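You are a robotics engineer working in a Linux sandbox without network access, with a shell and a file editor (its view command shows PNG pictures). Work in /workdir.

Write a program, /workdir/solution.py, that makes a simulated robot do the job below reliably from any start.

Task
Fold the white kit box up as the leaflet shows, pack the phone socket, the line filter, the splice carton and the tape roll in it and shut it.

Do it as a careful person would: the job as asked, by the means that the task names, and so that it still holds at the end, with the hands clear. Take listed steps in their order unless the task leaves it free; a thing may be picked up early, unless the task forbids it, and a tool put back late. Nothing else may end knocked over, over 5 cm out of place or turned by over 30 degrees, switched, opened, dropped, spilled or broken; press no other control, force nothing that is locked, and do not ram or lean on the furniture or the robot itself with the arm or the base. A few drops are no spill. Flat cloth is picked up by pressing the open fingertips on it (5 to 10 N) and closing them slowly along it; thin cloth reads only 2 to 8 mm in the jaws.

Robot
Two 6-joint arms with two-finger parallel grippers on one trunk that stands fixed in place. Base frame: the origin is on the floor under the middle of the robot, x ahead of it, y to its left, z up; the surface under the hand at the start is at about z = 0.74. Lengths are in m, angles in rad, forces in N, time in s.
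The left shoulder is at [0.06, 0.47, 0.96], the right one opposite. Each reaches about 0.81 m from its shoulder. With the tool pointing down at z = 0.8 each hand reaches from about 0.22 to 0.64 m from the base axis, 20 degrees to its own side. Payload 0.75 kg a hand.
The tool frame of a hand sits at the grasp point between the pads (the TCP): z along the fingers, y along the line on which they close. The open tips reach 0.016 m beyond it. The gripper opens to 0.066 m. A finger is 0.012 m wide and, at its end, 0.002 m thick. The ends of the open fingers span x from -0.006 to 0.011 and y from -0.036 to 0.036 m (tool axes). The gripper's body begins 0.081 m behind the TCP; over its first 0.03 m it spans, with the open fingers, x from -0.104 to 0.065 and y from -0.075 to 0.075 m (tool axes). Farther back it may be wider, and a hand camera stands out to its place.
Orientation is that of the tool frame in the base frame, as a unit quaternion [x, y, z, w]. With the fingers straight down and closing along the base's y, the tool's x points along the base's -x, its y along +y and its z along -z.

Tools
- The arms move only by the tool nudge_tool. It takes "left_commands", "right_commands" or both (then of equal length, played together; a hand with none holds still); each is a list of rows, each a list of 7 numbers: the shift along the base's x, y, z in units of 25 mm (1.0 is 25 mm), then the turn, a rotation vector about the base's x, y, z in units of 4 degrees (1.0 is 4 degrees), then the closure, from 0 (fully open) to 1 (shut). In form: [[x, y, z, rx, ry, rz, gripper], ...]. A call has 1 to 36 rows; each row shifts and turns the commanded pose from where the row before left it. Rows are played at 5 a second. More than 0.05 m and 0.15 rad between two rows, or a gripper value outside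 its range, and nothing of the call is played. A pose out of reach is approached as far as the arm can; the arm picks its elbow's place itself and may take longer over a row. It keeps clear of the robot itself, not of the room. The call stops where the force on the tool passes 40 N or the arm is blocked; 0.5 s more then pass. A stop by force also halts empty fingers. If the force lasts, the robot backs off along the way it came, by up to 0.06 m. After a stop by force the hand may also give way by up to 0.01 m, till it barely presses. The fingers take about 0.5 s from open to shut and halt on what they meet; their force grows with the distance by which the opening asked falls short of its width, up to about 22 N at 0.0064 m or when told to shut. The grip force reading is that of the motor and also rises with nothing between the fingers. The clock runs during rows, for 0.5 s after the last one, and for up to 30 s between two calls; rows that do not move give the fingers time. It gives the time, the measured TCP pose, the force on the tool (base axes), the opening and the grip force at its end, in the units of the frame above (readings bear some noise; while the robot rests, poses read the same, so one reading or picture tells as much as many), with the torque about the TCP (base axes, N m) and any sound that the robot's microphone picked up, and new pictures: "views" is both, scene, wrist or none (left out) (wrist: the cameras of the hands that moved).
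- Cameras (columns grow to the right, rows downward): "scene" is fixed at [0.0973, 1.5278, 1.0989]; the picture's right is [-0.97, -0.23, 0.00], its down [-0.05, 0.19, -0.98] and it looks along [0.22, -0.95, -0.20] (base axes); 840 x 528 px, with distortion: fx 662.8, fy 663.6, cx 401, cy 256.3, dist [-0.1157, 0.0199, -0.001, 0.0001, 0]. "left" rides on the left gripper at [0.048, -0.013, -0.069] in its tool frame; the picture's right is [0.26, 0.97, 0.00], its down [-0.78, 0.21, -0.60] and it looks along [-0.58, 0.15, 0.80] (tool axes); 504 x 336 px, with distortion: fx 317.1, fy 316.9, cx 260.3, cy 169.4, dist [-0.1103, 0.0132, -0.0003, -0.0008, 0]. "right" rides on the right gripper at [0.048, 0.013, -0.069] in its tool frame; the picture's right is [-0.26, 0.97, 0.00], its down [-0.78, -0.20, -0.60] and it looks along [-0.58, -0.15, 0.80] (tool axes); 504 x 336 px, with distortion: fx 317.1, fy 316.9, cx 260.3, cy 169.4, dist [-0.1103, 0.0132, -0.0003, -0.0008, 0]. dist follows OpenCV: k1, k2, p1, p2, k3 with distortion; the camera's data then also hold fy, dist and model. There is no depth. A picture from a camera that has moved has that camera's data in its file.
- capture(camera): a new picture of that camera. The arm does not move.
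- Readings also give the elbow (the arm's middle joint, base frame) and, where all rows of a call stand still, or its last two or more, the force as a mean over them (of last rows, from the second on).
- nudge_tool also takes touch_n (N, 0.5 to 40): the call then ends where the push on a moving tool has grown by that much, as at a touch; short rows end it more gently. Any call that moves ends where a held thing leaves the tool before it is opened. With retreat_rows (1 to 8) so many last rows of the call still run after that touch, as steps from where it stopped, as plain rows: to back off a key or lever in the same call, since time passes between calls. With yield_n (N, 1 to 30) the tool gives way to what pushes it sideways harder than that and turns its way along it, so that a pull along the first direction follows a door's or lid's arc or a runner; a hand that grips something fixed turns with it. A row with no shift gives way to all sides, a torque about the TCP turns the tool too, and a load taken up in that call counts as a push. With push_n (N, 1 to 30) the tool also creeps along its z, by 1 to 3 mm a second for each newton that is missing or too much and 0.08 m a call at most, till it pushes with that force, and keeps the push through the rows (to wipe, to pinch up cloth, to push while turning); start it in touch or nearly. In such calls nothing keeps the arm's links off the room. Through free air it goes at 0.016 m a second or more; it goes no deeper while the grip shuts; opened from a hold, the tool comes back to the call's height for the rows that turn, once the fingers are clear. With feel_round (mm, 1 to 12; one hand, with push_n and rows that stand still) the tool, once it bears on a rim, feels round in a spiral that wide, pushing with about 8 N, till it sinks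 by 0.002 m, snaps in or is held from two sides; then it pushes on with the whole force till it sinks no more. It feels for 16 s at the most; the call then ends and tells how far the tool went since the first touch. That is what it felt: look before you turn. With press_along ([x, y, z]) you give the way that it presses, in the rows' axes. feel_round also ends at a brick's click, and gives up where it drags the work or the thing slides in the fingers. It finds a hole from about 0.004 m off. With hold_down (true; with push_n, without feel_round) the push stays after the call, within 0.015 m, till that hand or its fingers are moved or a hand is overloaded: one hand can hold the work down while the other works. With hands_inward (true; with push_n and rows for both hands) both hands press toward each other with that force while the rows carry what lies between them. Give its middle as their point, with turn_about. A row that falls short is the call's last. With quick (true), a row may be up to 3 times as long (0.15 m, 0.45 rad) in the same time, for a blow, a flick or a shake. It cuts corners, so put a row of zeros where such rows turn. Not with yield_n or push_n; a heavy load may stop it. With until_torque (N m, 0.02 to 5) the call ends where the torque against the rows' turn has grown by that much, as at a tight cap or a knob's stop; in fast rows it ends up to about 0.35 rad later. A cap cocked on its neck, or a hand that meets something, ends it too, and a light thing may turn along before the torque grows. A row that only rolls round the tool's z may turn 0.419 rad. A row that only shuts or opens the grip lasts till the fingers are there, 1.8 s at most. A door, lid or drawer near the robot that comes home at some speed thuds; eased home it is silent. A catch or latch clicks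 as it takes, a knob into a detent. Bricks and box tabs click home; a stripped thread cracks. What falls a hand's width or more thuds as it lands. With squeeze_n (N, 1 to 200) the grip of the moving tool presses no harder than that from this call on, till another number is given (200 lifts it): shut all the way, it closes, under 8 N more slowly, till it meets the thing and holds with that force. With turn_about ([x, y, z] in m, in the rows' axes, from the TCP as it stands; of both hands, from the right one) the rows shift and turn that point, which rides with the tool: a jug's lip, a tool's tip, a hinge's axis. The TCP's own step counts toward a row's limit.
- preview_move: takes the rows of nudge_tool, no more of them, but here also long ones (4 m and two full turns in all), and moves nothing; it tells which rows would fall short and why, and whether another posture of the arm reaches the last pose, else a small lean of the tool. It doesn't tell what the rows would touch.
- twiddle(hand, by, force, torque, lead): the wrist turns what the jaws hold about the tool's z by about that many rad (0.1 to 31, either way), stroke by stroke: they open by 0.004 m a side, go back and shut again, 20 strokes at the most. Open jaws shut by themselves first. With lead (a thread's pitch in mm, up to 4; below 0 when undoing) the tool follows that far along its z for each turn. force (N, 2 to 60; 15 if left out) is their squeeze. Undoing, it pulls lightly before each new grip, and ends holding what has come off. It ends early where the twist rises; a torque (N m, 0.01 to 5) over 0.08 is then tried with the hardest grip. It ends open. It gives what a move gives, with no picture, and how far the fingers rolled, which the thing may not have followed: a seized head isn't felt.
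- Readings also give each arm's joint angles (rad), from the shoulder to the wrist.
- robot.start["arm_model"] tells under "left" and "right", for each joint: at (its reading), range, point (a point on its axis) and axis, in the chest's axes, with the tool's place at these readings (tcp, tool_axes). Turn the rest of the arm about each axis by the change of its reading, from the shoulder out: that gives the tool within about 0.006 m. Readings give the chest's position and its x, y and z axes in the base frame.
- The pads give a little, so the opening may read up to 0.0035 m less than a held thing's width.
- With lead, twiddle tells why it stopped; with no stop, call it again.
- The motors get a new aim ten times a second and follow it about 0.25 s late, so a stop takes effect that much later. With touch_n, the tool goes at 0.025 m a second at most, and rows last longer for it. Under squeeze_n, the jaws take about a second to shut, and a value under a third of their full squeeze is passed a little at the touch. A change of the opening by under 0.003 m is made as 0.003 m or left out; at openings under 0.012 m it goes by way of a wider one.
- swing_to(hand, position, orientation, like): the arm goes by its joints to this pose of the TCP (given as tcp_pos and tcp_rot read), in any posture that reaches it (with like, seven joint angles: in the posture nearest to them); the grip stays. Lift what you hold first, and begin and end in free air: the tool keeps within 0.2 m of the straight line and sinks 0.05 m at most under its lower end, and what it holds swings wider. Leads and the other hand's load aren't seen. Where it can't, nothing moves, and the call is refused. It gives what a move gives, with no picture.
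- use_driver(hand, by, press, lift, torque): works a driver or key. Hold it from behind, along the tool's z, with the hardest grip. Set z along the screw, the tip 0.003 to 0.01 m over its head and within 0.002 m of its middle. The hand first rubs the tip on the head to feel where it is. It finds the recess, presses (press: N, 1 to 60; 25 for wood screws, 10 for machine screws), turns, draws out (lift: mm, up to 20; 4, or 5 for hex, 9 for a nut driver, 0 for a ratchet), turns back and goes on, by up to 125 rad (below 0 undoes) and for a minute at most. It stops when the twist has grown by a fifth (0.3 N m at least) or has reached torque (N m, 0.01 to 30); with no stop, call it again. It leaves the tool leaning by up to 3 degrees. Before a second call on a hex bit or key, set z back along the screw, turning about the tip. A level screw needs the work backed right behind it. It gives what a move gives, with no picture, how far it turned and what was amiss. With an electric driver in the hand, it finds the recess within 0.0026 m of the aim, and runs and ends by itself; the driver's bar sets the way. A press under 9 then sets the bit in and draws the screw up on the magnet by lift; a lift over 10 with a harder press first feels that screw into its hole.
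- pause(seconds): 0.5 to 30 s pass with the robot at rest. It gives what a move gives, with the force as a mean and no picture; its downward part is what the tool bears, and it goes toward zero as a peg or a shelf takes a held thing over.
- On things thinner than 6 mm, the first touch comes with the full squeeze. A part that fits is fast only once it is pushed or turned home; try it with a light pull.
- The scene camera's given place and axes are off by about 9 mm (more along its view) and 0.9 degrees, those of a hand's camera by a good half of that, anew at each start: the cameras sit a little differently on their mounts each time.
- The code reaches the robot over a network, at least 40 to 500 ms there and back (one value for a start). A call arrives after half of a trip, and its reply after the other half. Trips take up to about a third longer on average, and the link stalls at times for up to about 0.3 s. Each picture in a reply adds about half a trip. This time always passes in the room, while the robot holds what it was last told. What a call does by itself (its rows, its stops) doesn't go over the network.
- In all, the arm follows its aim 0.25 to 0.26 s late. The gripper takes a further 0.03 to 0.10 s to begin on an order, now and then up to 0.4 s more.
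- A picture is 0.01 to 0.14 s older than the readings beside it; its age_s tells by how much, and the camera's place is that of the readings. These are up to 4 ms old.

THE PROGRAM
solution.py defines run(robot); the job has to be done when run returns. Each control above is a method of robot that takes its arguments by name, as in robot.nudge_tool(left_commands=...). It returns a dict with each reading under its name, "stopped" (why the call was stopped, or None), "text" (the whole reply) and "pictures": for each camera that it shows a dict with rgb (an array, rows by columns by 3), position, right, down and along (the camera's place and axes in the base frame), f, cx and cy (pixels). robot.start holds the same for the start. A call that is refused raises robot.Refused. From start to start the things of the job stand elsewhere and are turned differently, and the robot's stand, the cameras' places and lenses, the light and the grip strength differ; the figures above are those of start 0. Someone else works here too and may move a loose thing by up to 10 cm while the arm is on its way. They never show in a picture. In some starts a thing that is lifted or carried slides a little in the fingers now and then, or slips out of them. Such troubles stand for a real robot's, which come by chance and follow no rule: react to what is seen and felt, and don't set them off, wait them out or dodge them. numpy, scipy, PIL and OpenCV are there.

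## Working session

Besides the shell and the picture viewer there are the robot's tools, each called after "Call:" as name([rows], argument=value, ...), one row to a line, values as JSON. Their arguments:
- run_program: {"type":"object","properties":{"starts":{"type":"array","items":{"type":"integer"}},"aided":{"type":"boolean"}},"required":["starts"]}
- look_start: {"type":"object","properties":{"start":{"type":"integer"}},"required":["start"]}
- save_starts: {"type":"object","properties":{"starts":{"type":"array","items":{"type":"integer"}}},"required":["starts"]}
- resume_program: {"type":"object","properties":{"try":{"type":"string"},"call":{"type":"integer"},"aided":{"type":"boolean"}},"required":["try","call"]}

Start 0 reads:
time_s: 0.0
left_tcp_pos: [0.4301, 0.31, 0.9849]
left_tcp_rot: [0.001, 1.0, 0.004, -0.01]
left_force: [-1.0, -0.1, -0.7]
left_ft_torque: [-0.03, -0.02, 0.0]
left_opening: 0.066
left_gripper_force: 0.1
left_joint angles: [0.408, 0.185, 0.0, 1.587, 0.0, 1.393, 0.405]
left_elbow: [0.1638, 0.4249, 1.244]
right_tcp_pos: [0.3453, -0.0667, 0.9681]
right_tcp_rot: [-0.003, 1.0, -0.009, -0.007]
right_force: [0.6, 0.1, 0.1]
right_ft_torque: [-0.01, -0.01, -0.03]
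right_opening: 0.066
right_gripper_force: 0.1
right_joint angles: [0.955, 0.515, 0.0, 1.136, 0.002, 1.513, 0.949]
right_elbow: [0.175, -0.3068, 1.1921]
chest position: [0.0003, 0.0001, 0.96]
chest axes: [[1.0, 0.0, 0.0], [0.0, 1.0, 0.0], [0.0, 0.0, 1.0]]
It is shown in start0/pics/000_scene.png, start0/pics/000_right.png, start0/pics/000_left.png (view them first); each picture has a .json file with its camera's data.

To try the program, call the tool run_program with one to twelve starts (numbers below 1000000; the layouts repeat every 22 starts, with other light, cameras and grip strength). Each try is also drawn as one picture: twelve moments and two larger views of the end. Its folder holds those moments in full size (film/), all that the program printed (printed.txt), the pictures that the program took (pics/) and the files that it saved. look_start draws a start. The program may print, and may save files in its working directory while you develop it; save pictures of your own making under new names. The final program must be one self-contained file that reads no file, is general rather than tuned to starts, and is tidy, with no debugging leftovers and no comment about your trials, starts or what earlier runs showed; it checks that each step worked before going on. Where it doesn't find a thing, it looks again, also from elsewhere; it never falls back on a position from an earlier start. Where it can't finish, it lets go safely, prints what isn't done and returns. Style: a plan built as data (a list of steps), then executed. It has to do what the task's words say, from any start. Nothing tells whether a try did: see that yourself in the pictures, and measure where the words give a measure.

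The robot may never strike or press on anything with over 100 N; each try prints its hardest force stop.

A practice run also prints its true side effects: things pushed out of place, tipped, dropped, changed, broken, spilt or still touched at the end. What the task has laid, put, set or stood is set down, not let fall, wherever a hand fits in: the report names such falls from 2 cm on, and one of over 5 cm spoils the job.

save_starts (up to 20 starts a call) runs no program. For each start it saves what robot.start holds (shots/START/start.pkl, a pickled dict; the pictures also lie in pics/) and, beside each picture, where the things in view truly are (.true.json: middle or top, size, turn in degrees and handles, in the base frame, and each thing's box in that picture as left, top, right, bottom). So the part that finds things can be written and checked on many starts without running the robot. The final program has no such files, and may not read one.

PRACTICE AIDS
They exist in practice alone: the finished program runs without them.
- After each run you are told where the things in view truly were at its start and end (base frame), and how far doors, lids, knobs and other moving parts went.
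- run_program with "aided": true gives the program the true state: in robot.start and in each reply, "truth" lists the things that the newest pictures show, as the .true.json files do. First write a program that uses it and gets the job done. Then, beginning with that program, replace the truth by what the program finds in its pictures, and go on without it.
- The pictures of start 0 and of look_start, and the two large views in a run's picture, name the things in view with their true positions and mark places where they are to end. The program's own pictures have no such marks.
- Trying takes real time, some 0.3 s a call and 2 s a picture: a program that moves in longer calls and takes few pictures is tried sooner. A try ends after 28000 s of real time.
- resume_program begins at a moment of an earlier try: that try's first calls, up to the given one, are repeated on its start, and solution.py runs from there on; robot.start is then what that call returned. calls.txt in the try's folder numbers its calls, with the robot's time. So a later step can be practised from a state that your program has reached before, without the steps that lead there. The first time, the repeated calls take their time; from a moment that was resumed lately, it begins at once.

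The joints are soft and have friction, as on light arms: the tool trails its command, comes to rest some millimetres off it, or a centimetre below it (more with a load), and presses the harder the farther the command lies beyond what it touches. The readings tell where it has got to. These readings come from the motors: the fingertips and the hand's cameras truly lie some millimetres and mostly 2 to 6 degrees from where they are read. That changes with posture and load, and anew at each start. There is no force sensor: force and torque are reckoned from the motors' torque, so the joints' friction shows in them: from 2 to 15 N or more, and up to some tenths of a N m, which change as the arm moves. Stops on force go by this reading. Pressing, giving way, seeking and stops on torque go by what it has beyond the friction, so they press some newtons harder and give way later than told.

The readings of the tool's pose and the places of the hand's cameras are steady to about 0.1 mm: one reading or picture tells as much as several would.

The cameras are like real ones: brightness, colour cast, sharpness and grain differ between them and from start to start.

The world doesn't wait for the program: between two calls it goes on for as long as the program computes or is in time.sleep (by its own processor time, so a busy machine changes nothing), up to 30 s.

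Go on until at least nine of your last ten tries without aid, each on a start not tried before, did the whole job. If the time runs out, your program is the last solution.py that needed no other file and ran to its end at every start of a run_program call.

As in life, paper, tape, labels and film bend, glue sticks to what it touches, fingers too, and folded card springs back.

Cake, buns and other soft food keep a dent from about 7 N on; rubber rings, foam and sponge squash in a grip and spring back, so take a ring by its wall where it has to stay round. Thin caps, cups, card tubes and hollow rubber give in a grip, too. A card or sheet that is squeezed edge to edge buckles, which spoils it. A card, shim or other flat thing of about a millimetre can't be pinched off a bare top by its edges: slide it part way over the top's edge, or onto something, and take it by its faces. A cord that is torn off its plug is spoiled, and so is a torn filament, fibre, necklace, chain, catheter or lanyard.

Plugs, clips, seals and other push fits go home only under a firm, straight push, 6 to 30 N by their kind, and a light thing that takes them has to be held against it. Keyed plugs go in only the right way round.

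```bash
cd /workdir; ls -laR . | head -50; nproc; free -g; python3 -V
```

```text
.:
total 16
drwxr-xr-x  4 agent agent 4096 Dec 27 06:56 .
drwxr-xr-x 22 root  root  4096 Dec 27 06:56 ..
drwxr-xr-x  2 agent agent 4096 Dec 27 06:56 pics
drwxr-xr-x  3 agent agent 4096 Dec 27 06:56 start0

./pics:
total 8
drwxr-xr-x 2 agent agent 4096 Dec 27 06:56 .
drwxr-xr-x 4 agent agent 4096 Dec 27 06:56 ..

./start0:
total 12
drwxr-xr-x 3 agent agent 4096 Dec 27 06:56 .
drwxr-xr-x 4 agent agent 4096 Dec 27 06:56 ..
drwxr-xr-x 2 agent agent 4096 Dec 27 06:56 pics

./start0/pics:
total 1064
drwxr-xr-x 2 agent agent   4096 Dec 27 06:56 .
drwxr-xr-x 3 agent agent   4096 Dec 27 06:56 ..
-rw-r--r-- 1 agent agent    277 Jan  1  1970 000_left.json
-rw-r--r-- 1 agent agent 252763 Jan  1  1970 000_left.png
-rw-r--r-- 1 agent agent    276 Jan  1  1970 000_right.json
-rw-r--r-- 1 agent agent 199354 Jan  1  1970 000_right.png
-rw-r--r-- 1 agent agent    277 Jan  1  1970 000_scene.json
-rw-r--r-- 1 agent agent 614253 Jan  1  1970 000_scene.png
2
               total        used        free      shared  buff/cache   available
Mem:               3           0           3           0           0           3
Swap:              0           0           0
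Python 3.13.15
```

View /workdir/start0/pics/000_scene.png

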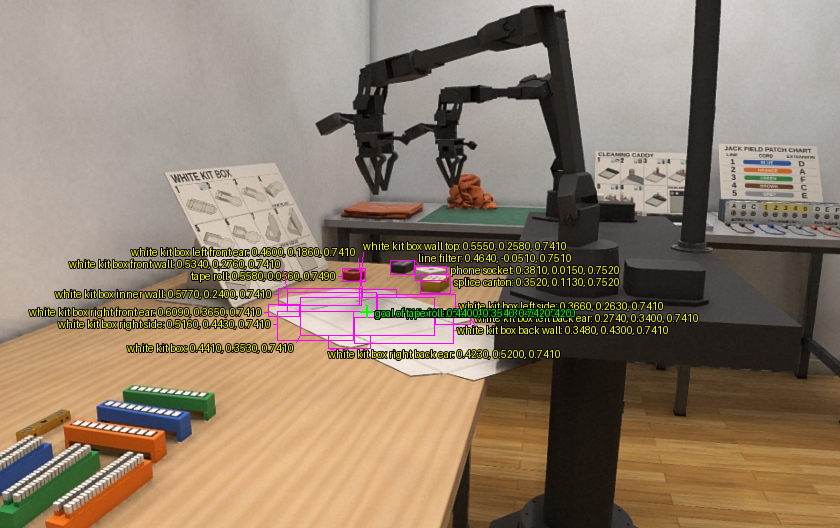

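View /workdir/start0/pics/000_right.png

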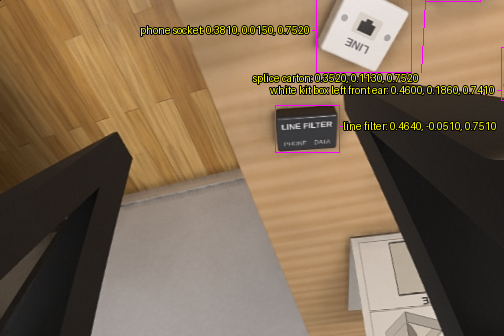

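View /workdir/start0/pics/000_left.png

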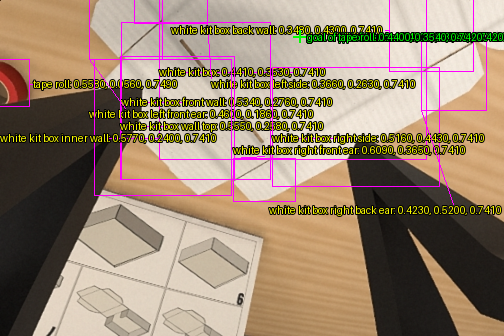

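Call:
save_starts(starts=[0,1,2,3,4,5,6,7,8,9,10,11,12,13,14,15,16,17,18,19])

```text
shots/0: start.pkl, pics/000_scene.true.json, pics/000_right.true.json, pics/000_left.true.json
shots/1: start.pkl, pics/000_scene.true.json, pics/000_right.true.json, pics/000_left.true.json
shots/2: start.pkl, pics/000_scene.true.json, pics/000_right.true.json, pics/000_left.true.json
shots/3: start.pkl, pics/000_scene.true.json, pics/000_right.true.json, pics/000_left.true.json
shots/4: start.pkl, pics/000_scene.true.json, pics/000_right.true.json, pics/000_left.true.json
shots/5: start.pkl, pics/000_scene.true.json, pics/000_right.true.json, pics/000_left.true.json
shots/6: start.pkl, pics/000_scene.true.json, pics/000_right.true.json, pics/000_left.true.json
shots/7: start.pkl, pics/000_scene.true.json, pics/000_right.true.json, pics/000_left.true.json
shots/8: start.pkl, pics/000_scene.true.json, pics/000_right.true.json, pics/000_left.true.json
shots/9: start.pkl, pics/000_scene.true.json, pics/000_right.true.json, pics/000_left.true.json
shots/10: start.pkl, pics/000_scene.true.json, pics/000_right.true.json, pics/000_left.true.json
shots/11: start.pkl, pics/000_scene.true.json, pics/000_right.true.json, pics/000_left.true.json
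shots/12: start.pkl, pics/000_scene.true.json, pics/000_right.true.json, pics/000_left.true.json
shots/13: start.pkl, pics/000_scene.true.json, pics/000_right.true.json, pics/000_left.true.json
shots/14: start.pkl, pics/000_scene.true.json, pics/000_right.true.json, pics/000_left.true.json
shots/15: start.pkl, pics/000_scene.true.json, pics/000_right.true.json, pics/000_left.true.json
shots/16: start.pkl, pics/000_scene.true.json, pics/000_right.true.json, pics/000_left.true.json
shots/17: start.pkl, pics/000_scene.true.json, pics/000_right.true.json, pics/000_left.true.json
shots/18: start.pkl, pics/000_scene.true.json, pics/000_right.true.json, pics/000_left.true.json
shots/19: start.pkl, pics/000_scene.true.json, pics/000_right.true.json, pics/000_left.true.json
```

```bash
cd /workdir; cat start0/pics/*.json; pip list 2>/dev/null
```

```text
{"position": [0.3842, 0.2971, 1.0548], "right": [-0.2537, 0.9671, 0.0147], "down": [0.788, 0.1979, 0.5829], "along": [0.5609, 0.1594, -0.8124], "f": 317.1, "cx": 260.3, "cy": 169.4, "fy": 316.9, "dist": [-0.1103, 0.0132, -0.0003, -0.0008, 0], "model": "radial", "age_s": 0.018}{"position": [0.2983, -0.0523, 1.0378], "right": [0.2505, 0.968, -0.02], "down": [0.7852, -0.191, 0.5891], "along": [0.5665, -0.1633, -0.8078], "f": 317.1, "cx": 260.3, "cy": 169.4, "fy": 316.9, "dist": [-0.1103, 0.0132, -0.0003, -0.0008, 0], "model": "radial", "age_s": 0.03}{"position": [0.0973, 1.5278, 1.0989], "right": [-0.9736, -0.2282, 0.0], "down": [-0.0453, 0.1933, -0.9801], "along": [0.2237, -0.9542, -0.1985], "f": 662.8, "cx": 401.0, "cy": 256.3, "fy": 663.6, "dist": [-0.1157, 0.0199, -0.001, 0.0001, 0], "model": "radial", "age_s": 0.084}
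```

```bash
cd /workdir; ls -R shots/0; cat shots/0/pics/000_scene.true.json; echo; python3 -c "
import pickle
d=pickle.load(open('shots/0/start.pkl','rb'))
for k,v in d.items():
    if k=='pictures':
        for c,p in v.items(): print(c,{a:(b if a!='rgb' else b.shape) for a,b in p.items()})
    else: print(k,v)
"; python3 -c "
import numpy,scipy,cv2,PIL
print(numpy.__version__,scipy.__version__,cv2.__version__,PIL.__version__)
"; python3 -c "import matplotlib"; python3 -c "import mujoco"; which gcc g++
```

```text
shots/0:
pics
start.pkl

shots/0/pics:
000_left.json
000_left.png
000_left.true.json
000_right.json
000_right.png
000_right.true.json
000_scene.json
000_scene.png
000_scene.true.json
{"time_s": 0.0, "things": [{"name": "white kit box", "centre": [0.441, 0.353, 0.741], "size": [0.182, 0.189, 0.002], "yaw": 50.0, "tilt": 0, "foot_top_z": [0.74, 0.742], "box": [300, 297, 434, 335]}, {"name": "phone socket", "centre": [0.381, 0.015, 0.752], "size": [0.055, 0.055, 0.024], "yaw": -127.0, "tilt": 0, "foot_top_z": [0.74, 0.764], "box": [415, 266, 446, 280]}, {"name": "white kit box inside", "top": [0.44, 0.354, 0.742], "size": [0.156, 0.156], "yaw": 50.0}, {"name": "line filter", "centre": [0.464, -0.051, 0.751], "size": [0.06, 0.04, 0.022], "yaw": 79.0, "tilt": 0, "foot_top_z": [0.74, 0.762], "box": [390, 260, 414, 274]}, {"name": "splice carton", "centre": [0.352, 0.113, 0.752], "size": [0.07, 0.045, 0.025], "yaw": -99.0, "tilt": 0, "foot_top_z": [0.74, 0.765], "box": [420, 274, 450, 293]}, {"name": "tape roll", "centre": [0.558, 0.056, 0.749], "size": [0.054, 0.054, 0.019], "yaw": -12.0, "tilt": 0, "foot_top_z": [0.74, 0.759], "box": [342, 268, 365, 281]}, {"name": "white kit box left side", "centre": [0.366, 0.263, 0.741], "moves": "turns", "axis": [-0.77, 0.64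, 0.0], "pivot": [0.383, 0.283, 0.741], "now": -0.0, "shut_open": [90.0, 0.0], "box": [377, 294, 455, 317]}, {"name": "white kit box front wall", "centre": [0.534, 0.276, 0.741], "moves": "turns", "axis": [-0.64, -0.77, 0.0], "pivot": [0.514, 0.293, 0.741], "now": 0.0, "shut_open": [90.0, 0.0], "box": [287, 292, 376, 311]}, {"name": "white kit box left front ear", "centre": [0.46, 0.186, 0.741], "handles": [[0.484, 0.18, 0.741]], "moves": "turns", "axis": [-0.64, -0.77, 0.0], "pivot": [0.437, 0.204, 0.741], "now": 0.0, "shut_open": [90.0, 0.0], "box": [362, 289, 396, 297]}, {"name": "white kit box wall top", "centre": [0.555, 0.258, 0.741], "moves": "turns", "axis": [-0.64, -0.77, 0.0], "pivot": [0.554, 0.26, 0.741], "now": -0.0, "shut_open": [90.0, 0.0], "box": [287, 292, 359, 305]}, {"name": "white kit box back wall", "centre": [0.348, 0.43, 0.741], "moves": "turns", "axis": [0.64, 0.77, 0.0], "pivot": [0.368, 0.414, 0.741], "now": -0.1, "shut_open": [90.0, 0.0], "box": [354, 317, 453, 343]}, {"name": "white kit box left back ear", "centre": [0.274, 0.34, 0.741], "handles": [[0.264, 0.362, 0.741]], "moves": "turns", "axis": [0.64, 0.77, 0.0], "pivot": [0.295, 0.322, 0.741], "now": -0.0, "shut_open": [90.0, 0.0], "box": [435, 313, 470, 324]}, {"name": "white kit box right side", "centre": [0.516, 0.443, 0.741], "moves": "turns", "axis": [0.77, -0.64, 0.0], "pivot": [0.499, 0.423, 0.741], "now": -0.0, "shut_open": [90.0, 0.0], "box": [277, 311, 353, 340]}, {"name": "white kit box inner wall", "centre": [0.577, 0.24, 0.741], "handles": [[0.591, 0.229, 0.741]], "moves": "turns", "axis": [-0.64, -0.77, 0.0], "pivot": [0.557, 0.257, 0.741], "now": -0.0, "shut_open": [90.0, 0.0], "box": [278, 288, 361, 305]}, {"name": "white kit box right front ear", "centre": [0.609, 0.365,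 0.741], "handles": [[0.624, 0.348, 0.741]], "moves": "turns", "axis": [-0.64, -0.77, 0.0], "pivot": [0.587, 0.385, 0.741], "now": 0.0, "shut_open": [90.0, 0.0], "box": [268, 304, 299, 316]}, {"name": "white kit box right back ear", "centre": [0.423, 0.52, 0.741], "handles": [[0.404, 0.53, 0.741]], "moves": "turns", "axis": [0.64, 0.77, 0.0], "pivot": [0.445, 0.503, 0.741], "now": -0.0, "shut_open": [90.0, 0.0], "box": [328, 335, 370, 348]}]}
stopped None
text time_s: 0.0
left_tcp_pos: [0.4301, 0.31, 0.9849]
left_tcp_rot: [0.001, 1.0, 0.004, -0.01]
left_force: [-1.0, -0.1, -0.7]
left_ft_torque: [-0.03, -0.02, 0.0]
left_opening: 0.066
left_gripper_force: 0.1
left_joint angles: [0.408, 0.185, 0.0, 1.587, 0.0, 1.393, 0.405]
left_elbow: [0.1638, 0.4249, 1.244]
right_tcp_pos: [0.3453, -0.0667, 0.9681]
right_tcp_rot: [-0.003, 1.0, -0.009, -0.007]
right_force: [0.6, 0.1, 0.1]
right_ft_torque: [-0.01, -0.01, -0.03]
right_opening: 0.066
right_gripper_force: 0.1
right_joint angles: [0.955, 0.515, 0.0, 1.136, 0.002, 1.513, 0.949]
right_elbow: [0.175, -0.3068, 1.1921]
chest position: [0.0003, 0.0001, 0.96]
chest axes: [[1.0, 0.0, 0.0], [0.0, 1.0, 0.0], [0.0, 0.0, 1.0]]
time_s 0.0
left_tcp_pos [0.4301, 0.31, 0.9849]
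left_tcp_rot [0.001, 1.0, 0.004, -0.01]
left_force [-1.0, -0.1, -0.7]
left_ft_torque [-0.03, -0.02, 0.0]
left_opening 0.066
left_gripper_force 0.1
left_joint angles [0.408, 0.185, 0.0, 1.587, 0.0, 1.393, 0.405]
left_elbow [0.1638, 0.4249, 1.244]
right_tcp_pos [0.3453, -0.0667, 0.9681]
right_tcp_rot [-0.003, 1.0, -0.009, -0.007]
right_force [0.6, 0.1, 0.1]
right_ft_torque [-0.01, -0.01, -0.03]
right_opening 0.066
right_gripper_force 0.1
right_joint angles [0.955, 0.515, 0.0, 1.136, 0.002, 1.513, 0.949]
right_elbow [0.175, -0.3068, 1.1921]
chest position [0.0003, 0.0001, 0.96]
chest axes [[1.0, 0.0, 0.0], [0.0, 1.0, 0.0], [0.0, 0.0, 1.0]]
scene {'position': array([0.0973, 1.5278, 1.0989]), 'right': array([-0.9736, -0.2282,  0.    ]), 'down': array([-0.0453,  0.1933, -0.9801]), 'along': array([ 0.2237, -0.9542, -0.1985]), 'f': 662.8, 'cx': 401.0, 'cy': 256.3, 'fy': 663.6, 'dist': array([-1.157e-01,  1.990e-02, -1.000e-03,  1.000e-04,  0.000e+00]), 'model': 'radial', 'age_s': 0.084, 'rgb': (528, 840, 3)}
right {'position': array([ 0.2983, -0.0523,  1.0378]), 'right': array([ 0.2505,  0.968 , -0.02  ]), 'down': array([ 0.7852, -0.191 ,  0.5891]), 'along': array([ 0.5665, -0.1633, -0.8078]), 'f': 317.1, 'cx': 260.3, 'cy': 169.4, 'fy': 316.9, 'dist': array([-0.1103,  0.0132, -0.0003, -0.0008,  0.    ]), 'model': 'radial', 'age_s': 0.03, 'rgb': (336, 504, 3)}
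left {'position': array([0.3842, 0.2971, 1.0548]), 'right': array([-0.2537,  0.9671,  0.0147]), 'down': array([0.788 , 0.1979, 0.5829]), 'along': array([ 0.5609,  0.1594, -0.8124]), 'f': 317.1, 'cx': 260.3, 'cy': 169.4, 'fy': 316.9, 'dist': array([-0.1103,  0.0132, -0.0003, -0.0008,  0.    ]), 'model': 'radial', 'age_s': 0.018, 'rgb': (336, 504, 3)}
arm_model {'left': {'at': [0.40806, 0.18448, 0.0, 1.58616, 0.00017, 1.3933, 0.40492], 'range': [[-3.05433, 3.05433], [-1.81514, 1.22173], [0.0, 0.0], [0.03491, 3.10669], [-3.05433, 3.05433], [-1.8326, 2.19911], [-3.05433, 3.05433]], 'point': [[0.06, 0.47, -0.048], [0.06, 0.47, 0.0], [0.06, 0.47, 0.0], [0.1642, 0.4249, 0.284], [0.3442, 0.3472, 0.2443], [0.4341, 0.3083, 0.2244], [0.432, 0.3092, 0.1197]], 'axis': [[0.0, 0.0, -1.0], [0.3968, 0.9179, 0.0], [0.0, 0.0, 0.0], [0.3968, 0.9179, 0.0], [-0.8996, 0.3889, 0.1985], [0.3968, 0.9179, -0.0002], [0.0205, -0.0087, 0.9998]], 'slides': [False, False, False, False, False, False, False], 'tcp': [0.4301, 0.31, 0.0247], 'tool_axes': [[-0.9998, 0.0023, 0.0197], [0.0025, 1.0, 0.0086], [-0.0197, 0.0087, -0.9998]]}, 'right': {'at': [0.95504, 0.51505, 0.0, 1.13586, 0.00105, 1.5139, 0.94876], 'range': [[-3.05433, 3.05433], [-1.81514, 1.22173], [0.0, 0.0], [0.03491, 3.10669], [-3.05433, 3.05433], [-1.8326, 2.19911], [-3.05433, 3.05433]], 'point': [[0.06, -0.47, -0.0481], [0.06, -0.47, 0.0], [0.06, -0.47, 0.0], [0.1753, -0.3071, 0.2318], [0.2904, -0.1443, 0.2158], [0.348, -0.0629, 0.2078], [0.3465, -0.0649, 0.103]], 'axis': [[0.0, 0.0, 1.0], [-0.8164, 0.5775, 0.0], [0.0, 0.0, 0.0], [-0.8164, 0.5775, 0.0], [0.5757, 0.8138, -0.08], [-0.8163, 0.5776, 0.001], [-0.0142, -0.0183, -0.9997]], 'slides': [False, False, False, False, False, False, False], 'tcp': [0.3452, -0.0666, 0.0081], 'tool_axes': [[-0.9999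, -0.0053, 0.0135], [-0.0056, 0.9998, -0.0183], [-0.0134, -0.0183, -0.9997]]}}
2.3.5 1.16.1 4.12.0 12.3.0Traceback (most recent call last):
  File "<string>", line 1, in <module>
    import matplotlib
ModuleNotFoundError: No module named 'matplotlib'
which: no gcc in (/usr/local/sbin:/usr/local/bin:/usr/sbin:/usr/bin:/sbin:/bin)
which: no g++ in (/usr/local/sbin:/usr/local/bin:/usr/sbin:/usr/bin:/sbin:/bin)
```

View /workdir/shots/0/pics/000_scene.png

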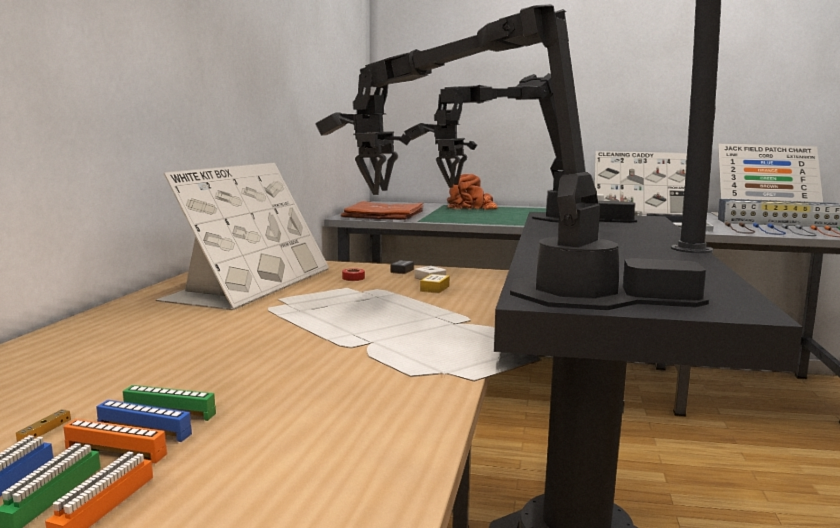

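View /workdir/shots/0/pics/000_left.png

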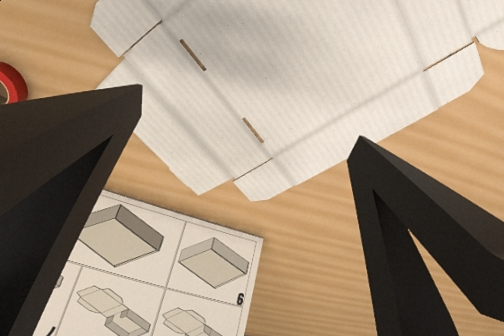

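```bash
cd /workdir; cat > mont.py <<'E'
import sys,cv2,numpy as np
def mont(files,out,cols=3,scale=1.0,labels=None):
    ims=[cv2.imread(f) if isinstance(f,str) else f for f in files]
    h,w=ims[0].shape[:2]
    w2,h2=int(w*scale),int(h*scale)
    rows=(len(ims)+cols-1)//cols
    M=np.zeros((rows*h2,cols*w2,3),np.uint8)
    for i,im in enumerate(ims):
        im=cv2.resize(im,(w2,h2),interpolation=cv2.INTER_AREA if scale<1 else cv2.INTER_CUBIC)
        l=labels[i] if labels else (files[i].split('/')[-1] if isinstance(files[i],str) else str(i))
        cv2.putText(im,str(l),(4,14),cv2.FONT_HERSHEY_SIMPLEX,0.45,(0,255,255),1)
        M[i//cols*h2:(i//cols+1)*h2,i%cols*w2:(i%cols+1)*w2]=im
    cv2.imwrite(out,M)
if __name__=='__main__':
    mont(sys.argv[4:],sys.argv[1],int(sys.argv[2]),float(sys.argv[3]))
E
mkdir -p v; python3 -c "
from mont import *
mont([f'shots/{i}/pics/000_scene.png' for i in range(20)],'v/a.png',4,0.55,list(range(20)))
import json
for i in range(20):
    d=json.load(open(f'shots/{i}/pics/000_scene.true.json'))
    print(i,json.load(open(f'shots/{i}/pics/000_scene.json'))['position'])
    for t in d['things']:
        if 'size' in t and 'centre' in t: print('   ',t['name'],t['centre'],t['size'],t['yaw'])
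"
```

```text
0 [0.0973, 1.5278, 1.0989]
    white kit box [0.441, 0.353, 0.741] [0.182, 0.189, 0.002] 50.0
    phone socket [0.381, 0.015, 0.752] [0.055, 0.055, 0.024] -127.0
    line filter [0.464, -0.051, 0.751] [0.06, 0.04, 0.022] 79.0
    splice carton [0.352, 0.113, 0.752] [0.07, 0.045, 0.025] -99.0
    tape roll [0.558, 0.056, 0.749] [0.054, 0.054, 0.019] -12.0
1 [0.0803, 0.9625, 1.1974]
    white kit box [0.35, 0.159, 0.741] [0.182, 0.189, 0.002] 11.0
    phone socket [0.456, -0.096, 0.752] [0.055, 0.055, 0.024] -75.0
    line filter [0.557, -0.015, 0.751] [0.06, 0.04, 0.022] 107.0
    splice carton [0.31, -0.12, 0.752] [0.07, 0.045, 0.025] 74.0
    tape roll [0.549, -0.149, 0.749] [0.054, 0.054, 0.019] -177.0
2 [0.0338, 0.9599, 1.1979]
    white kit box [0.411, 0.174, 0.741] [0.182, 0.189, 0.002] 37.0
    phone socket [0.328, -0.153, 0.752] [0.055, 0.055, 0.024] -175.0
    line filter [0.454, -0.099, 0.751] [0.06, 0.04, 0.022] 161.0
    splice carton [0.603, -0.187, 0.752] [0.07, 0.045, 0.025] -37.0
    tape roll [0.553, -0.097, 0.749] [0.054, 0.054, 0.019] -158.0
3 [0.0319, 0.7609, 1.1932]
    white kit box [0.48, 0.017, 0.741] [0.182, 0.189, 0.002] 5.0
    phone socket [0.362, -0.23, 0.752] [0.055, 0.055, 0.024] -29.0
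    line filter [0.44, -0.242, 0.751] [0.06, 0.04, 0.022] -89.0
    splice carton [0.613, -0.266, 0.752] [0.07, 0.045, 0.025] -68.0
    tape roll [0.515, -0.204, 0.751] [0.054, 0.054, 0.019] 107.0
4 [0.1627, 1.0059, 1.0492]
    white kit box [0.393, 0.123, 0.741] [0.182, 0.189, 0.002] 7.0
    phone socket [0.303, -0.153, 0.752] [0.055, 0.055, 0.024] -78.0
    line filter [0.388, -0.164, 0.751] [0.06, 0.04, 0.022] 77.0
    splice carton [0.464, -0.142, 0.752] [0.07, 0.045, 0.025] -90.0
    tape roll [0.576, -0.137, 0.749] [0.054, 0.054, 0.019] -141.0
5 [0.34, -0.7434, 1.0532]
    white kit box [0.453, 0.145, 0.741] [0.182, 0.189, 0.002] 34.0
    phone socket [0.323, -0.104, 0.752] [0.055, 0.055, 0.024] -93.0
    line filter [0.395, -0.134, 0.751] [0.06, 0.04, 0.022] -83.0
    splice carton [0.553, -0.151, 0.752] [0.07, 0.045, 0.025] 166.0
    tape roll [0.647, -0.081, 0.749] [0.054, 0.054, 0.019] -137.0
6 [0.2051, -0.6727, 1.2223]
    white kit box [0.453, 0.129, 0.741] [0.182, 0.189, 0.002] 18.0
    phone socket [0.299, -0.13, 0.752] [0.055, 0.055, 0.024] 124.0
    line filter [0.373, -0.137, 0.751] [0.06, 0.04, 0.022] -89.0
    splice carton [0.46, -0.155, 0.752] [0.07, 0.045, 0.025] 2.0
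    tape roll [0.632, -0.13, 0.749] [0.054, 0.054, 0.019] 70.0
7 [0.1755, 1.0108, 1.1725]
    white kit box [0.514, 0.222, 0.741] [0.182, 0.189, 0.002] -15.0
    phone socket [0.405, -0.055, 0.752] [0.055, 0.055, 0.024] -1.0
    line filter [0.351, 0.026, 0.751] [0.06, 0.04, 0.022] -33.0
    splice carton [0.514, -0.051, 0.752] [0.07, 0.045, 0.025] -98.0
    tape roll [0.598, -0.104, 0.749] [0.054, 0.054, 0.019] 145.0
8 [0.4759, -0.6232, 1.0852]
    white kit box [0.468, 0.29, 0.741] [0.182, 0.189, 0.002] -3.0
    phone socket [0.363, -0.011, 0.752] [0.055, 0.055, 0.024] -46.0
    line filter [0.476, -0.036, 0.751] [0.06, 0.04, 0.022] 80.0
    splice carton [0.377, -0.099, 0.752] [0.07, 0.045, 0.025] -19.0
    tape roll [0.56, -0.002, 0.749] [0.054, 0.054, 0.019] -177.0
9 [-0.0172, 0.8479, 1.2668]
    white kit box [0.454, 0.086, 0.741] [0.182, 0.189, 0.002] 3.0
    phone socket [0.317, -0.18, 0.752] [0.055, 0.055, 0.024] 90.0
    line filter [0.4, -0.197, 0.751] [0.06, 0.04, 0.022] -24.0
    splice carton [0.52, -0.182, 0.752] [0.07, 0.045, 0.025] -10.0
    tape roll [0.672, -0.186, 0.749] [0.054, 0.054, 0.019] -132.0
10 [0.1988, -0.9894, 1.2303]
    white kit box [0.467, 0.276, 0.741] [0.182, 0.189, 0.002] -24.0
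    phone socket [0.385, -0.071, 0.752] [0.055, 0.055, 0.024] 0.0
    line filter [0.298, 0.017, 0.751] [0.06, 0.04, 0.022] 160.0
    splice carton [0.576, -0.058, 0.752] [0.07, 0.045, 0.025] -45.0
    tape roll [0.487, -0.157, 0.749] [0.054, 0.054, 0.019] 110.0
11 [-0.1437, -0.4856, 1.2117]
    white kit box [0.419, 0.178, 0.741] [0.182, 0.189, 0.002] 7.0
    phone socket [0.296, -0.093, 0.752] [0.055, 0.055, 0.024] -42.0
    line filter [0.399, -0.159, 0.751] [0.06, 0.04, 0.022] -90.0
    splice carton [0.618, -0.147, 0.752] [0.07, 0.045, 0.025] -51.0
    tape roll [0.528, -0.165, 0.749] [0.054, 0.054, 0.019] 165.0
12 [0.1896, 0.9468, 1.2575]
    white kit box [0.486, 0.17, 0.741] [0.182, 0.189, 0.002] 23.0
    phone socket [0.322, -0.118, 0.752] [0.055, 0.055, 0.024] -173.0
    line filter [0.399, -0.183, 0.751] [0.06, 0.04, 0.022] 178.0
    splice carton [0.417, -0.117, 0.752] [0.07, 0.045, 0.025] 1.0
    tape roll [0.598, -0.177, 0.749] [0.054, 0.054, 0.019] -122.0
13 [0.2396, -0.6013, 1.1058]
    white kit box [0.472, 0.229, 0.741] [0.182, 0.189, 0.002] 21.0
    phone socket [0.477, -0.042, 0.752] [0.055, 0.055, 0.024] -12.0
    line filter [0.307, 0.066, 0.751] [0.06, 0.04, 0.022] -18.0
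    splice carton [0.31, -0.024, 0.752] [0.07, 0.045, 0.025] 123.0
    tape roll [0.606, -0.035, 0.749] [0.054, 0.054, 0.019] -33.0
14 [0.1047, 0.9398, 1.1816]
    white kit box [0.421, 0.092, 0.741] [0.182, 0.189, 0.002] 6.0
    phone socket [0.322, -0.235, 0.752] [0.055, 0.055, 0.024] -99.0
    line filter [0.441, -0.206, 0.751] [0.06, 0.04, 0.022] -88.0
    splice carton [0.549, -0.219, 0.752] [0.07, 0.045, 0.025] -80.0
    tape roll [0.652, -0.23, 0.749] [0.054, 0.054, 0.019] -173.0
15 [0.1975, -0.7346, 1.0425]
    white kit box [0.464, 0.047, 0.741] [0.182, 0.189, 0.002] -17.0
    phone socket [0.365, -0.187, 0.752] [0.055, 0.055, 0.024] -84.0
    line filter [0.441, -0.154, 0.753] [0.06, 0.04, 0.022] -117.0
    splice carton [0.525, -0.158, 0.754] [0.07, 0.045, 0.025] 58.0
    tape roll [0.68, -0.133, 0.749] [0.054, 0.054, 0.019] 25.0
16 [0.0969, 0.9381, 1.17]
    white kit box [0.352, 0.08, 0.741] [0.182, 0.189, 0.002] 5.0
    phone socket [0.306, -0.151, 0.753] [0.055, 0.055, 0.024] 6.0
    line filter [0.616, 0.094, 0.751] [0.06, 0.04, 0.022] -132.0
    splice carton [0.478, -0.124, 0.754] [0.07, 0.045, 0.025] 129.0
    tape roll [0.663, -0.128, 0.749] [0.054, 0.054, 0.019] 175.0
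17 [0.1823, 0.9294, 1.2334]
    white kit box [0.37, 0.104, 0.741] [0.182, 0.189, 0.002] -16.0
    phone socket [0.334, -0.176, 0.752] [0.055, 0.055, 0.024] -156.0
    line filter [0.653, -0.176, 0.751] [0.06, 0.04, 0.022] -7.0
    splice carton [0.448, -0.132, 0.752] [0.07, 0.045, 0.025] -95.0
    tape roll [0.522, -0.146, 0.749] [0.054, 0.054, 0.019] -77.0
18 [0.3024, 1.019, 1.2753]
    white kit box [0.473, 0.211, 0.741] [0.182, 0.189, 0.002] 17.0
    phone socket [0.353, -0.1, 0.752] [0.055, 0.055, 0.024] -70.0
    line filter [0.438, -0.088, 0.751] [0.06, 0.04, 0.022] -114.0
    splice carton [0.629, -0.182, 0.752] [0.07, 0.045, 0.025] 64.0
    tape roll [0.538, -0.061, 0.749] [0.054, 0.054, 0.019] 113.0
19 [0.2116, -1.0433, 1.1515]
    white kit box [0.472, 0.221, 0.741] [0.182, 0.189, 0.002] -17.0
    phone socket [0.289, -0.123, 0.752] [0.055, 0.055, 0.024] -84.0
    line filter [0.345, -0.039, 0.751] [0.06, 0.04, 0.022] -6.0
    splice carton [0.446, -0.091, 0.752] [0.07, 0.045, 0.025] -35.0
    tape roll [0.636, -0.105, 0.749] [0.054, 0.054, 0.019] 55.0
```

View /workdir/v/a.png

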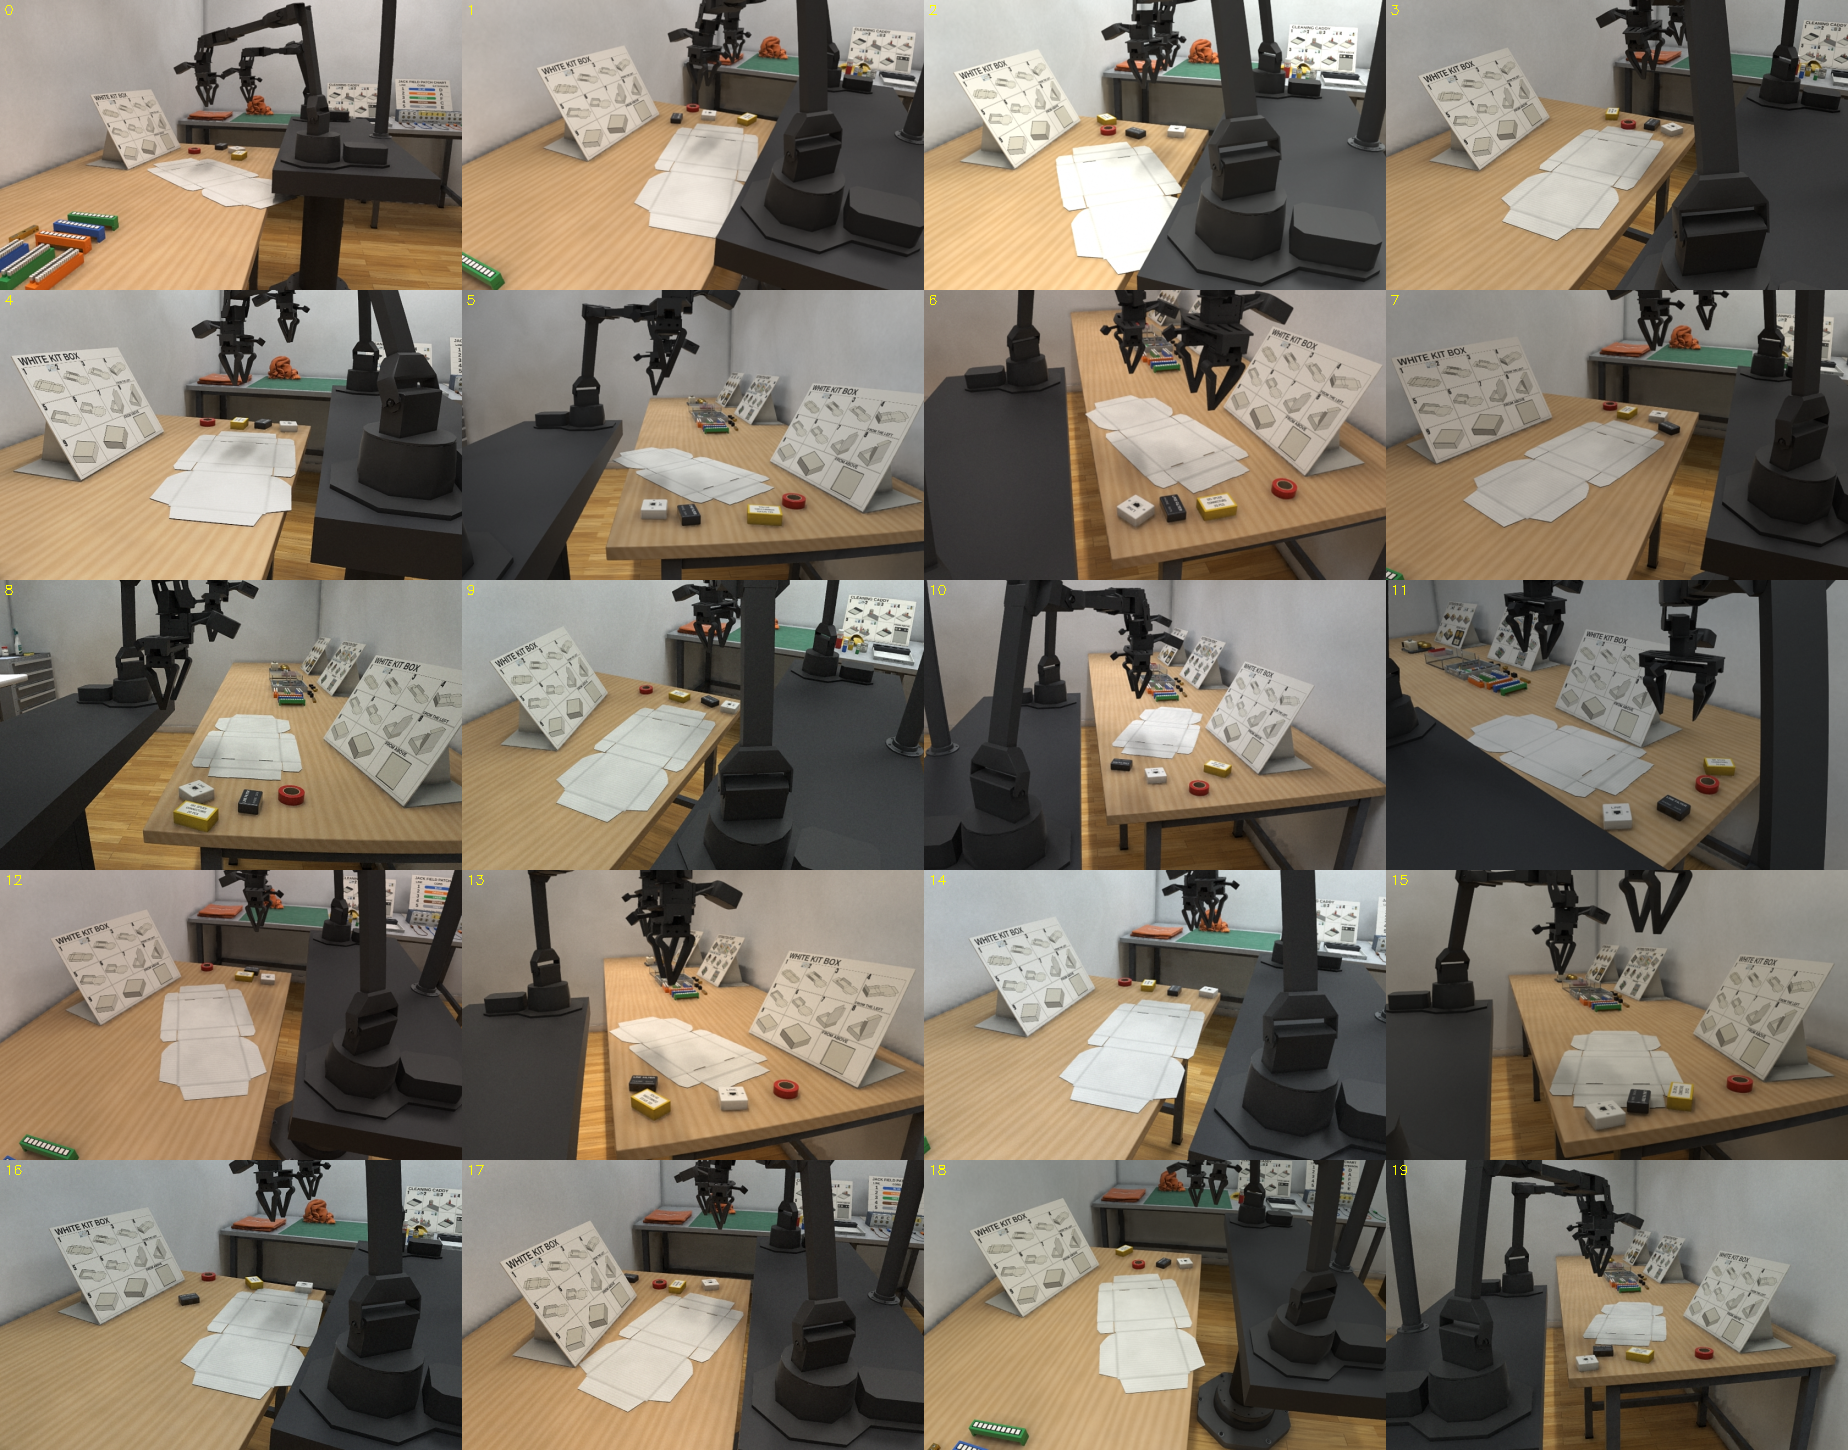

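Call:
save_starts(starts=[20,21])

```text
shots/20: start.pkl, pics/000_scene.true.json, pics/000_right.true.json, pics/000_left.true.json
shots/21: start.pkl, pics/000_scene.true.json, pics/000_right.true.json, pics/000_left.true.json
```

```bash
cd /workdir; python3 -c "
import cv2
im=cv2.imread('shots/4/pics/000_scene.png')
cv2.imwrite('v/a.png',cv2.resize(im[90:360,10:310],None,fx=4,fy=4,interpolation=cv2.INTER_CUBIC))
from mont import *
mont([f'shots/{i}/pics/000_left.png' for i in range(22)],'v/b.png',4,0.9,list(range(22)))
mont([f'shots/{i}/pics/000_right.png' for i in range(22)],'v/c.png',4,0.9,list(range(22)))
import json,pickle
for i in range(22):
    d=pickle.load(open(f'shots/{i}/start.pkl','rb'))
    print(i,d['left_tcp_pos'],d['left_tcp_rot'],d['right_tcp_pos'],d['right_tcp_rot'],d['chest position'],d['pictures']['left']['f'])
d=json.load(open(f'shots/9/pics/000_scene.true.json'))
for t in d['things']: print(t)
"
```

```text
0 [0.4301, 0.31, 0.9849] [0.001, 1.0, 0.004, -0.01] [0.3453, -0.0667, 0.9681] [-0.003, 1.0, -0.009, -0.007] [0.0003, 0.0001, 0.96] 317.1
1 [0.3727, 0.1885, 0.9643] [0.001, 1.0, 0.007, -0.008] [0.3869, -0.1544, 0.9748] [-0.003, 1.0, -0.008, -0.007] [-0.0, -0.0002, 0.9599] 317.1
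2 [0.3361, 0.1071, 0.983] [0.002, 1.0, 0.01, -0.007] [0.3741, -0.1854, 0.9698] [-0.001, 1.0, -0.007, -0.008] [0.0001, -0.0002, 0.9601] 317.1
3 [0.347, 0.0637, 1.0203] [0.002, 1.0, 0.011, -0.007] [0.3447, -0.2368, 1.0554] [-0.001, 1.0, -0.006, -0.008] [-0.0001, 0.0001, 0.96] 317.1
4 [0.3881, 0.1509, 0.9429] [0.002, 1.0, 0.007, -0.009] [0.3155, -0.16, 1.0346] [-0.002, 1.0, -0.008, -0.006] [0.0, -0.0002, 0.96] 317.1
5 [0.326, 0.1371, 0.9986] [0.001, 1.0, 0.009, -0.006] [0.3551, -0.2203, 1.0573] [-0.002, 1.0, -0.007, -0.008] [0.0001, -0.0002, 0.9599] 317.1
6 [0.3338, 0.1175, 0.9831] [0.001, 1.0, 0.01, -0.007] [0.3883, -0.2233, 1.034] [-0.002, 1.0, -0.006, -0.008] [-0.0002, -0.0001, 0.9601] 317.1
7 [0.3619, 0.21, 1.0431] [0.001, 1.0, 0.007, -0.008] [0.2789, -0.075, 1.0602] [-0.002, 1.0, -0.009, -0.004] [0.0, -0.0001, 0.9598] 317.1
8 [0.3721, 0.2632, 1.0615] [0.001, 1.0, 0.006, -0.009] [0.3397, -0.0924, 0.9742] [-0.003, 1.0, -0.009, -0.006] [0.0, -0.0002, 0.9597] 317.1
9 [0.2776, 0.0837, 1.0494] [0.002, 1.0, 0.01, -0.005] [0.3464, -0.2343, 1.0638] [-0.001, 1.0, -0.007, -0.008] [-0.0, -0.0, 0.96] 317.1
10 [0.3754, 0.2339, 1.0476] [0.001, 1.0, 0.005, -0.008] [0.3332, -0.1155, 1.015] [-0.003, 1.0, -0.01, -0.007] [0.0002, -0.0001, 0.9599] 317.1
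11 [0.2684, 0.1101, 1.0661] [0.002, 1.0, 0.01, -0.006] [0.3886, -0.1508, 0.9728] [-0.002, 1.0, -0.007, -0.007] [0.0001, 0.0, 0.9598] 317.1
12 [0.3315, 0.1222, 1.0337] [0.002, 1.0, 0.009, -0.007] [0.4273, -0.2678, 1.0209] [-0.002, 1.0, -0.005, -0.01] [0.0, 0.0, 0.9599] 317.1
13 [0.3555, 0.269, 1.0763] [0.002, 1.0, 0.006, -0.008] [0.3392, -0.0941, 1.0285] [-0.003, 1.0, -0.01, -0.008] [-0.0001, 0.0002, 0.9599] 317.1
14 [0.2795, 0.0734, 1.0533] [0.002, 1.0, 0.01, -0.005] [0.3976, -0.2517, 0.9871] [-0.002, 1.0, -0.005, -0.008] [0.0001, -0.0001, 0.9598] 317.1
15 [0.3392, 0.0984, 0.9857] [0.002, 1.0, 0.01, -0.007] [0.3958, -0.2974, 1.0713] [-0.001, 1.0, -0.004, -0.009] [-0.0001, 0.0, 0.9599] 317.1
16 [0.3264, 0.1367, 1.0416] [0.002, 1.0, 0.008, -0.007] [0.3102, -0.1689, 1.0642] [-0.003, 1.0, -0.007, -0.006] [-0.0, -0.0, 0.9599] 317.1
17 [0.2807, 0.0688, 1.0475] [0.002, 1.0, 0.01, -0.005] [0.3719, -0.2619, 1.0115] [-0.003, 1.0, -0.006, -0.009] [0.0001, 0.0, 0.96] 317.1
18 [0.2636, 0.1211, 1.0763] [0.002, 1.0, 0.009, -0.005] [0.3281, -0.1306, 1.0034] [-0.002, 1.0, -0.007, -0.007] [-0.0, -0.0002, 0.96] 317.1
19 [0.3186, 0.1541, 1.026] [0.001, 1.0, 0.008, -0.007] [0.3211, -0.1467, 1.0154] [-0.003, 1.0, -0.008, -0.005] [-0.0, -0.0001, 0.9599] 317.1
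20 [0.3433, 0.0822, 1.0307] [0.002, 1.0, 0.009, -0.007] [0.3528, -0.2239, 1.0605] [-0.002, 1.0, -0.006, -0.008] [0.0002, 0.0002, 0.9601] 317.1
21 [0.2885, 0.018, 1.0511] [0.002, 1.0, 0.01, -0.006] [0.3293, -0.2578, 1.0536] [-0.001, 1.0, -0.006, -0.007] [-0.0001, -0.0001, 0.96] 317.1
{'name': 'white kit box', 'centre': [0.454, 0.086, 0.741], 'size': [0.182, 0.189, 0.002], 'yaw': 3.0, 'tilt': 0, 'foot_top_z': [0.74, 0.742], 'box': [281, 249, 427, 324]}
{'name': 'phone socket', 'centre': [0.317, -0.18, 0.752], 'size': [0.055, 0.055, 0.024], 'yaw': 90.0, 'tilt': 0, 'foot_top_z': [0.74, 0.764], 'box': [469, 219, 505, 245]}
{'name': 'white kit box inside', 'top': [0.454, 0.088, 0.742], 'size': [0.156, 0.156], 'yaw': 3.0}
{'name': 'line filter', 'centre': [0.4, -0.197, 0.751], 'size': [0.06, 0.04, 0.022], 'yaw': -24.0, 'tilt': 0, 'foot_top_z': [0.74, 0.762], 'box': [434, 210, 468, 233]}
{'name': 'splice carton', 'centre': [0.52, -0.182, 0.752], 'size': [0.07, 0.045, 0.025], 'yaw': -10.0, 'tilt': 0, 'foot_top_z': [0.74, 0.765], 'box': [375, 199, 415, 225]}
{'name': 'tape roll', 'centre': [0.672, -0.186, 0.749], 'size': [0.054, 0.054, 0.019], 'yaw': -132.0, 'tilt': 0, 'foot_top_z': [0.74, 0.759], 'box': [322, 191, 348, 208]}
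{'name': 'white kit box left side', 'centre': [0.338, 0.08, 0.741], 'moves': 'turns', 'axis': [-0.06, 1.0, 0.0], 'pivot': [0.364, 0.081, 0.741], 'now': 0.0, 'shut_open': [90.0, 0.0], 'box': [382, 268, 454, 331]}
{'name': 'white kit box left back ear', 'centre': [0.331, 0.2, 0.741], 'handles': [[0.341, 0.221, 0.741]], 'moves': 'turns', 'axis': [1.0, 0.06, 0.0], 'pivot': [0.332, 0.172, 0.741], 'now': 0.0, 'shut_open': [90.0, 0.0], 'box': [366, 323, 412, 350]}
{'name': 'white kit box left front ear', 'centre': [0.345, -0.041, 0.741], 'handles': [[0.357, -0.064, 0.741]], 'moves': 'turns', 'axis': [-1.0, -0.06, 0.0], 'pivot': [0.342, -0.012, 0.741], 'now': -0.0, 'shut_open': [90.0, 0.0], 'box': [428, 254, 461, 274]}
{'name': 'white kit box back wall', 'centre': [0.448, 0.207, 0.741], 'moves': 'turns', 'axis': [1.0, 0.06, 0.0], 'pivot': [0.449, 0.181, 0.741], 'now': -0.0, 'shut_open': [90.0, 0.0], 'box': [262, 297, 381, 343]}
{'name': 'white kit box inner wall', 'centre': [0.464, -0.09, 0.741], 'handles': [[0.465, -0.108, 0.741]], 'moves': 'turns', 'axis': [-1.0, -0.06, 0.0], 'pivot': [0.463, -0.065, 0.741], 'now': -0.0, 'shut_open': [90.0, 0.0], 'box': [352, 227, 445, 254]}
{'name': 'white kit box front wall', 'centre': [0.461, -0.034, 0.741], 'moves': 'turns', 'axis': [-1.0, -0.06, 0.0], 'pivot': [0.46, -0.008, 0.741], 'now': -0.0, 'shut_open': [90.0, 0.0], 'box': [337, 237, 438, 268]}
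{'name': 'white kit box wall top', 'centre': [0.463, -0.062, 0.741], 'moves': 'turns', 'axis': [-1.0, -0.06, 0.0], 'pivot': [0.463, -0.06, 0.741], 'now': -0.0, 'shut_open': [90.0, 0.0], 'box': [351, 237, 437, 255]}
{'name': 'white kit box left lid wing', 'centre': [0.333, 0.321, 0.741], 'handles': [[0.316, 0.333, 0.741]], 'moves': 'turns', 'axis': [-0.06, 1.0, 0.0], 'pivot': [0.354, 0.319, 0.741], 'now': 0.0, 'shut_open': [90.0, 0.0], 'box': [297, 343, 374, 421]}
{'name': 'white kit box lid', 'centre': [0.441, 0.324, 0.741], 'moves': 'turns', 'axis': [1.0, 0.06, 0.0], 'pivot': [0.446, 0.233, 0.741], 'now': 0.0, 'shut_open': [90.0, 0.0], 'box': [184, 313, 364, 423]}
{'name': 'white kit box right side', 'centre': [0.571, 0.093, 0.741], 'moves': 'turns', 'axis': [0.06, -1.0, 0.0], 'pivot': [0.545, 0.091, 0.741], 'now': 0.0, 'shut_open': [90.0, 0.0], 'box': [255, 244, 336, 297]}
```

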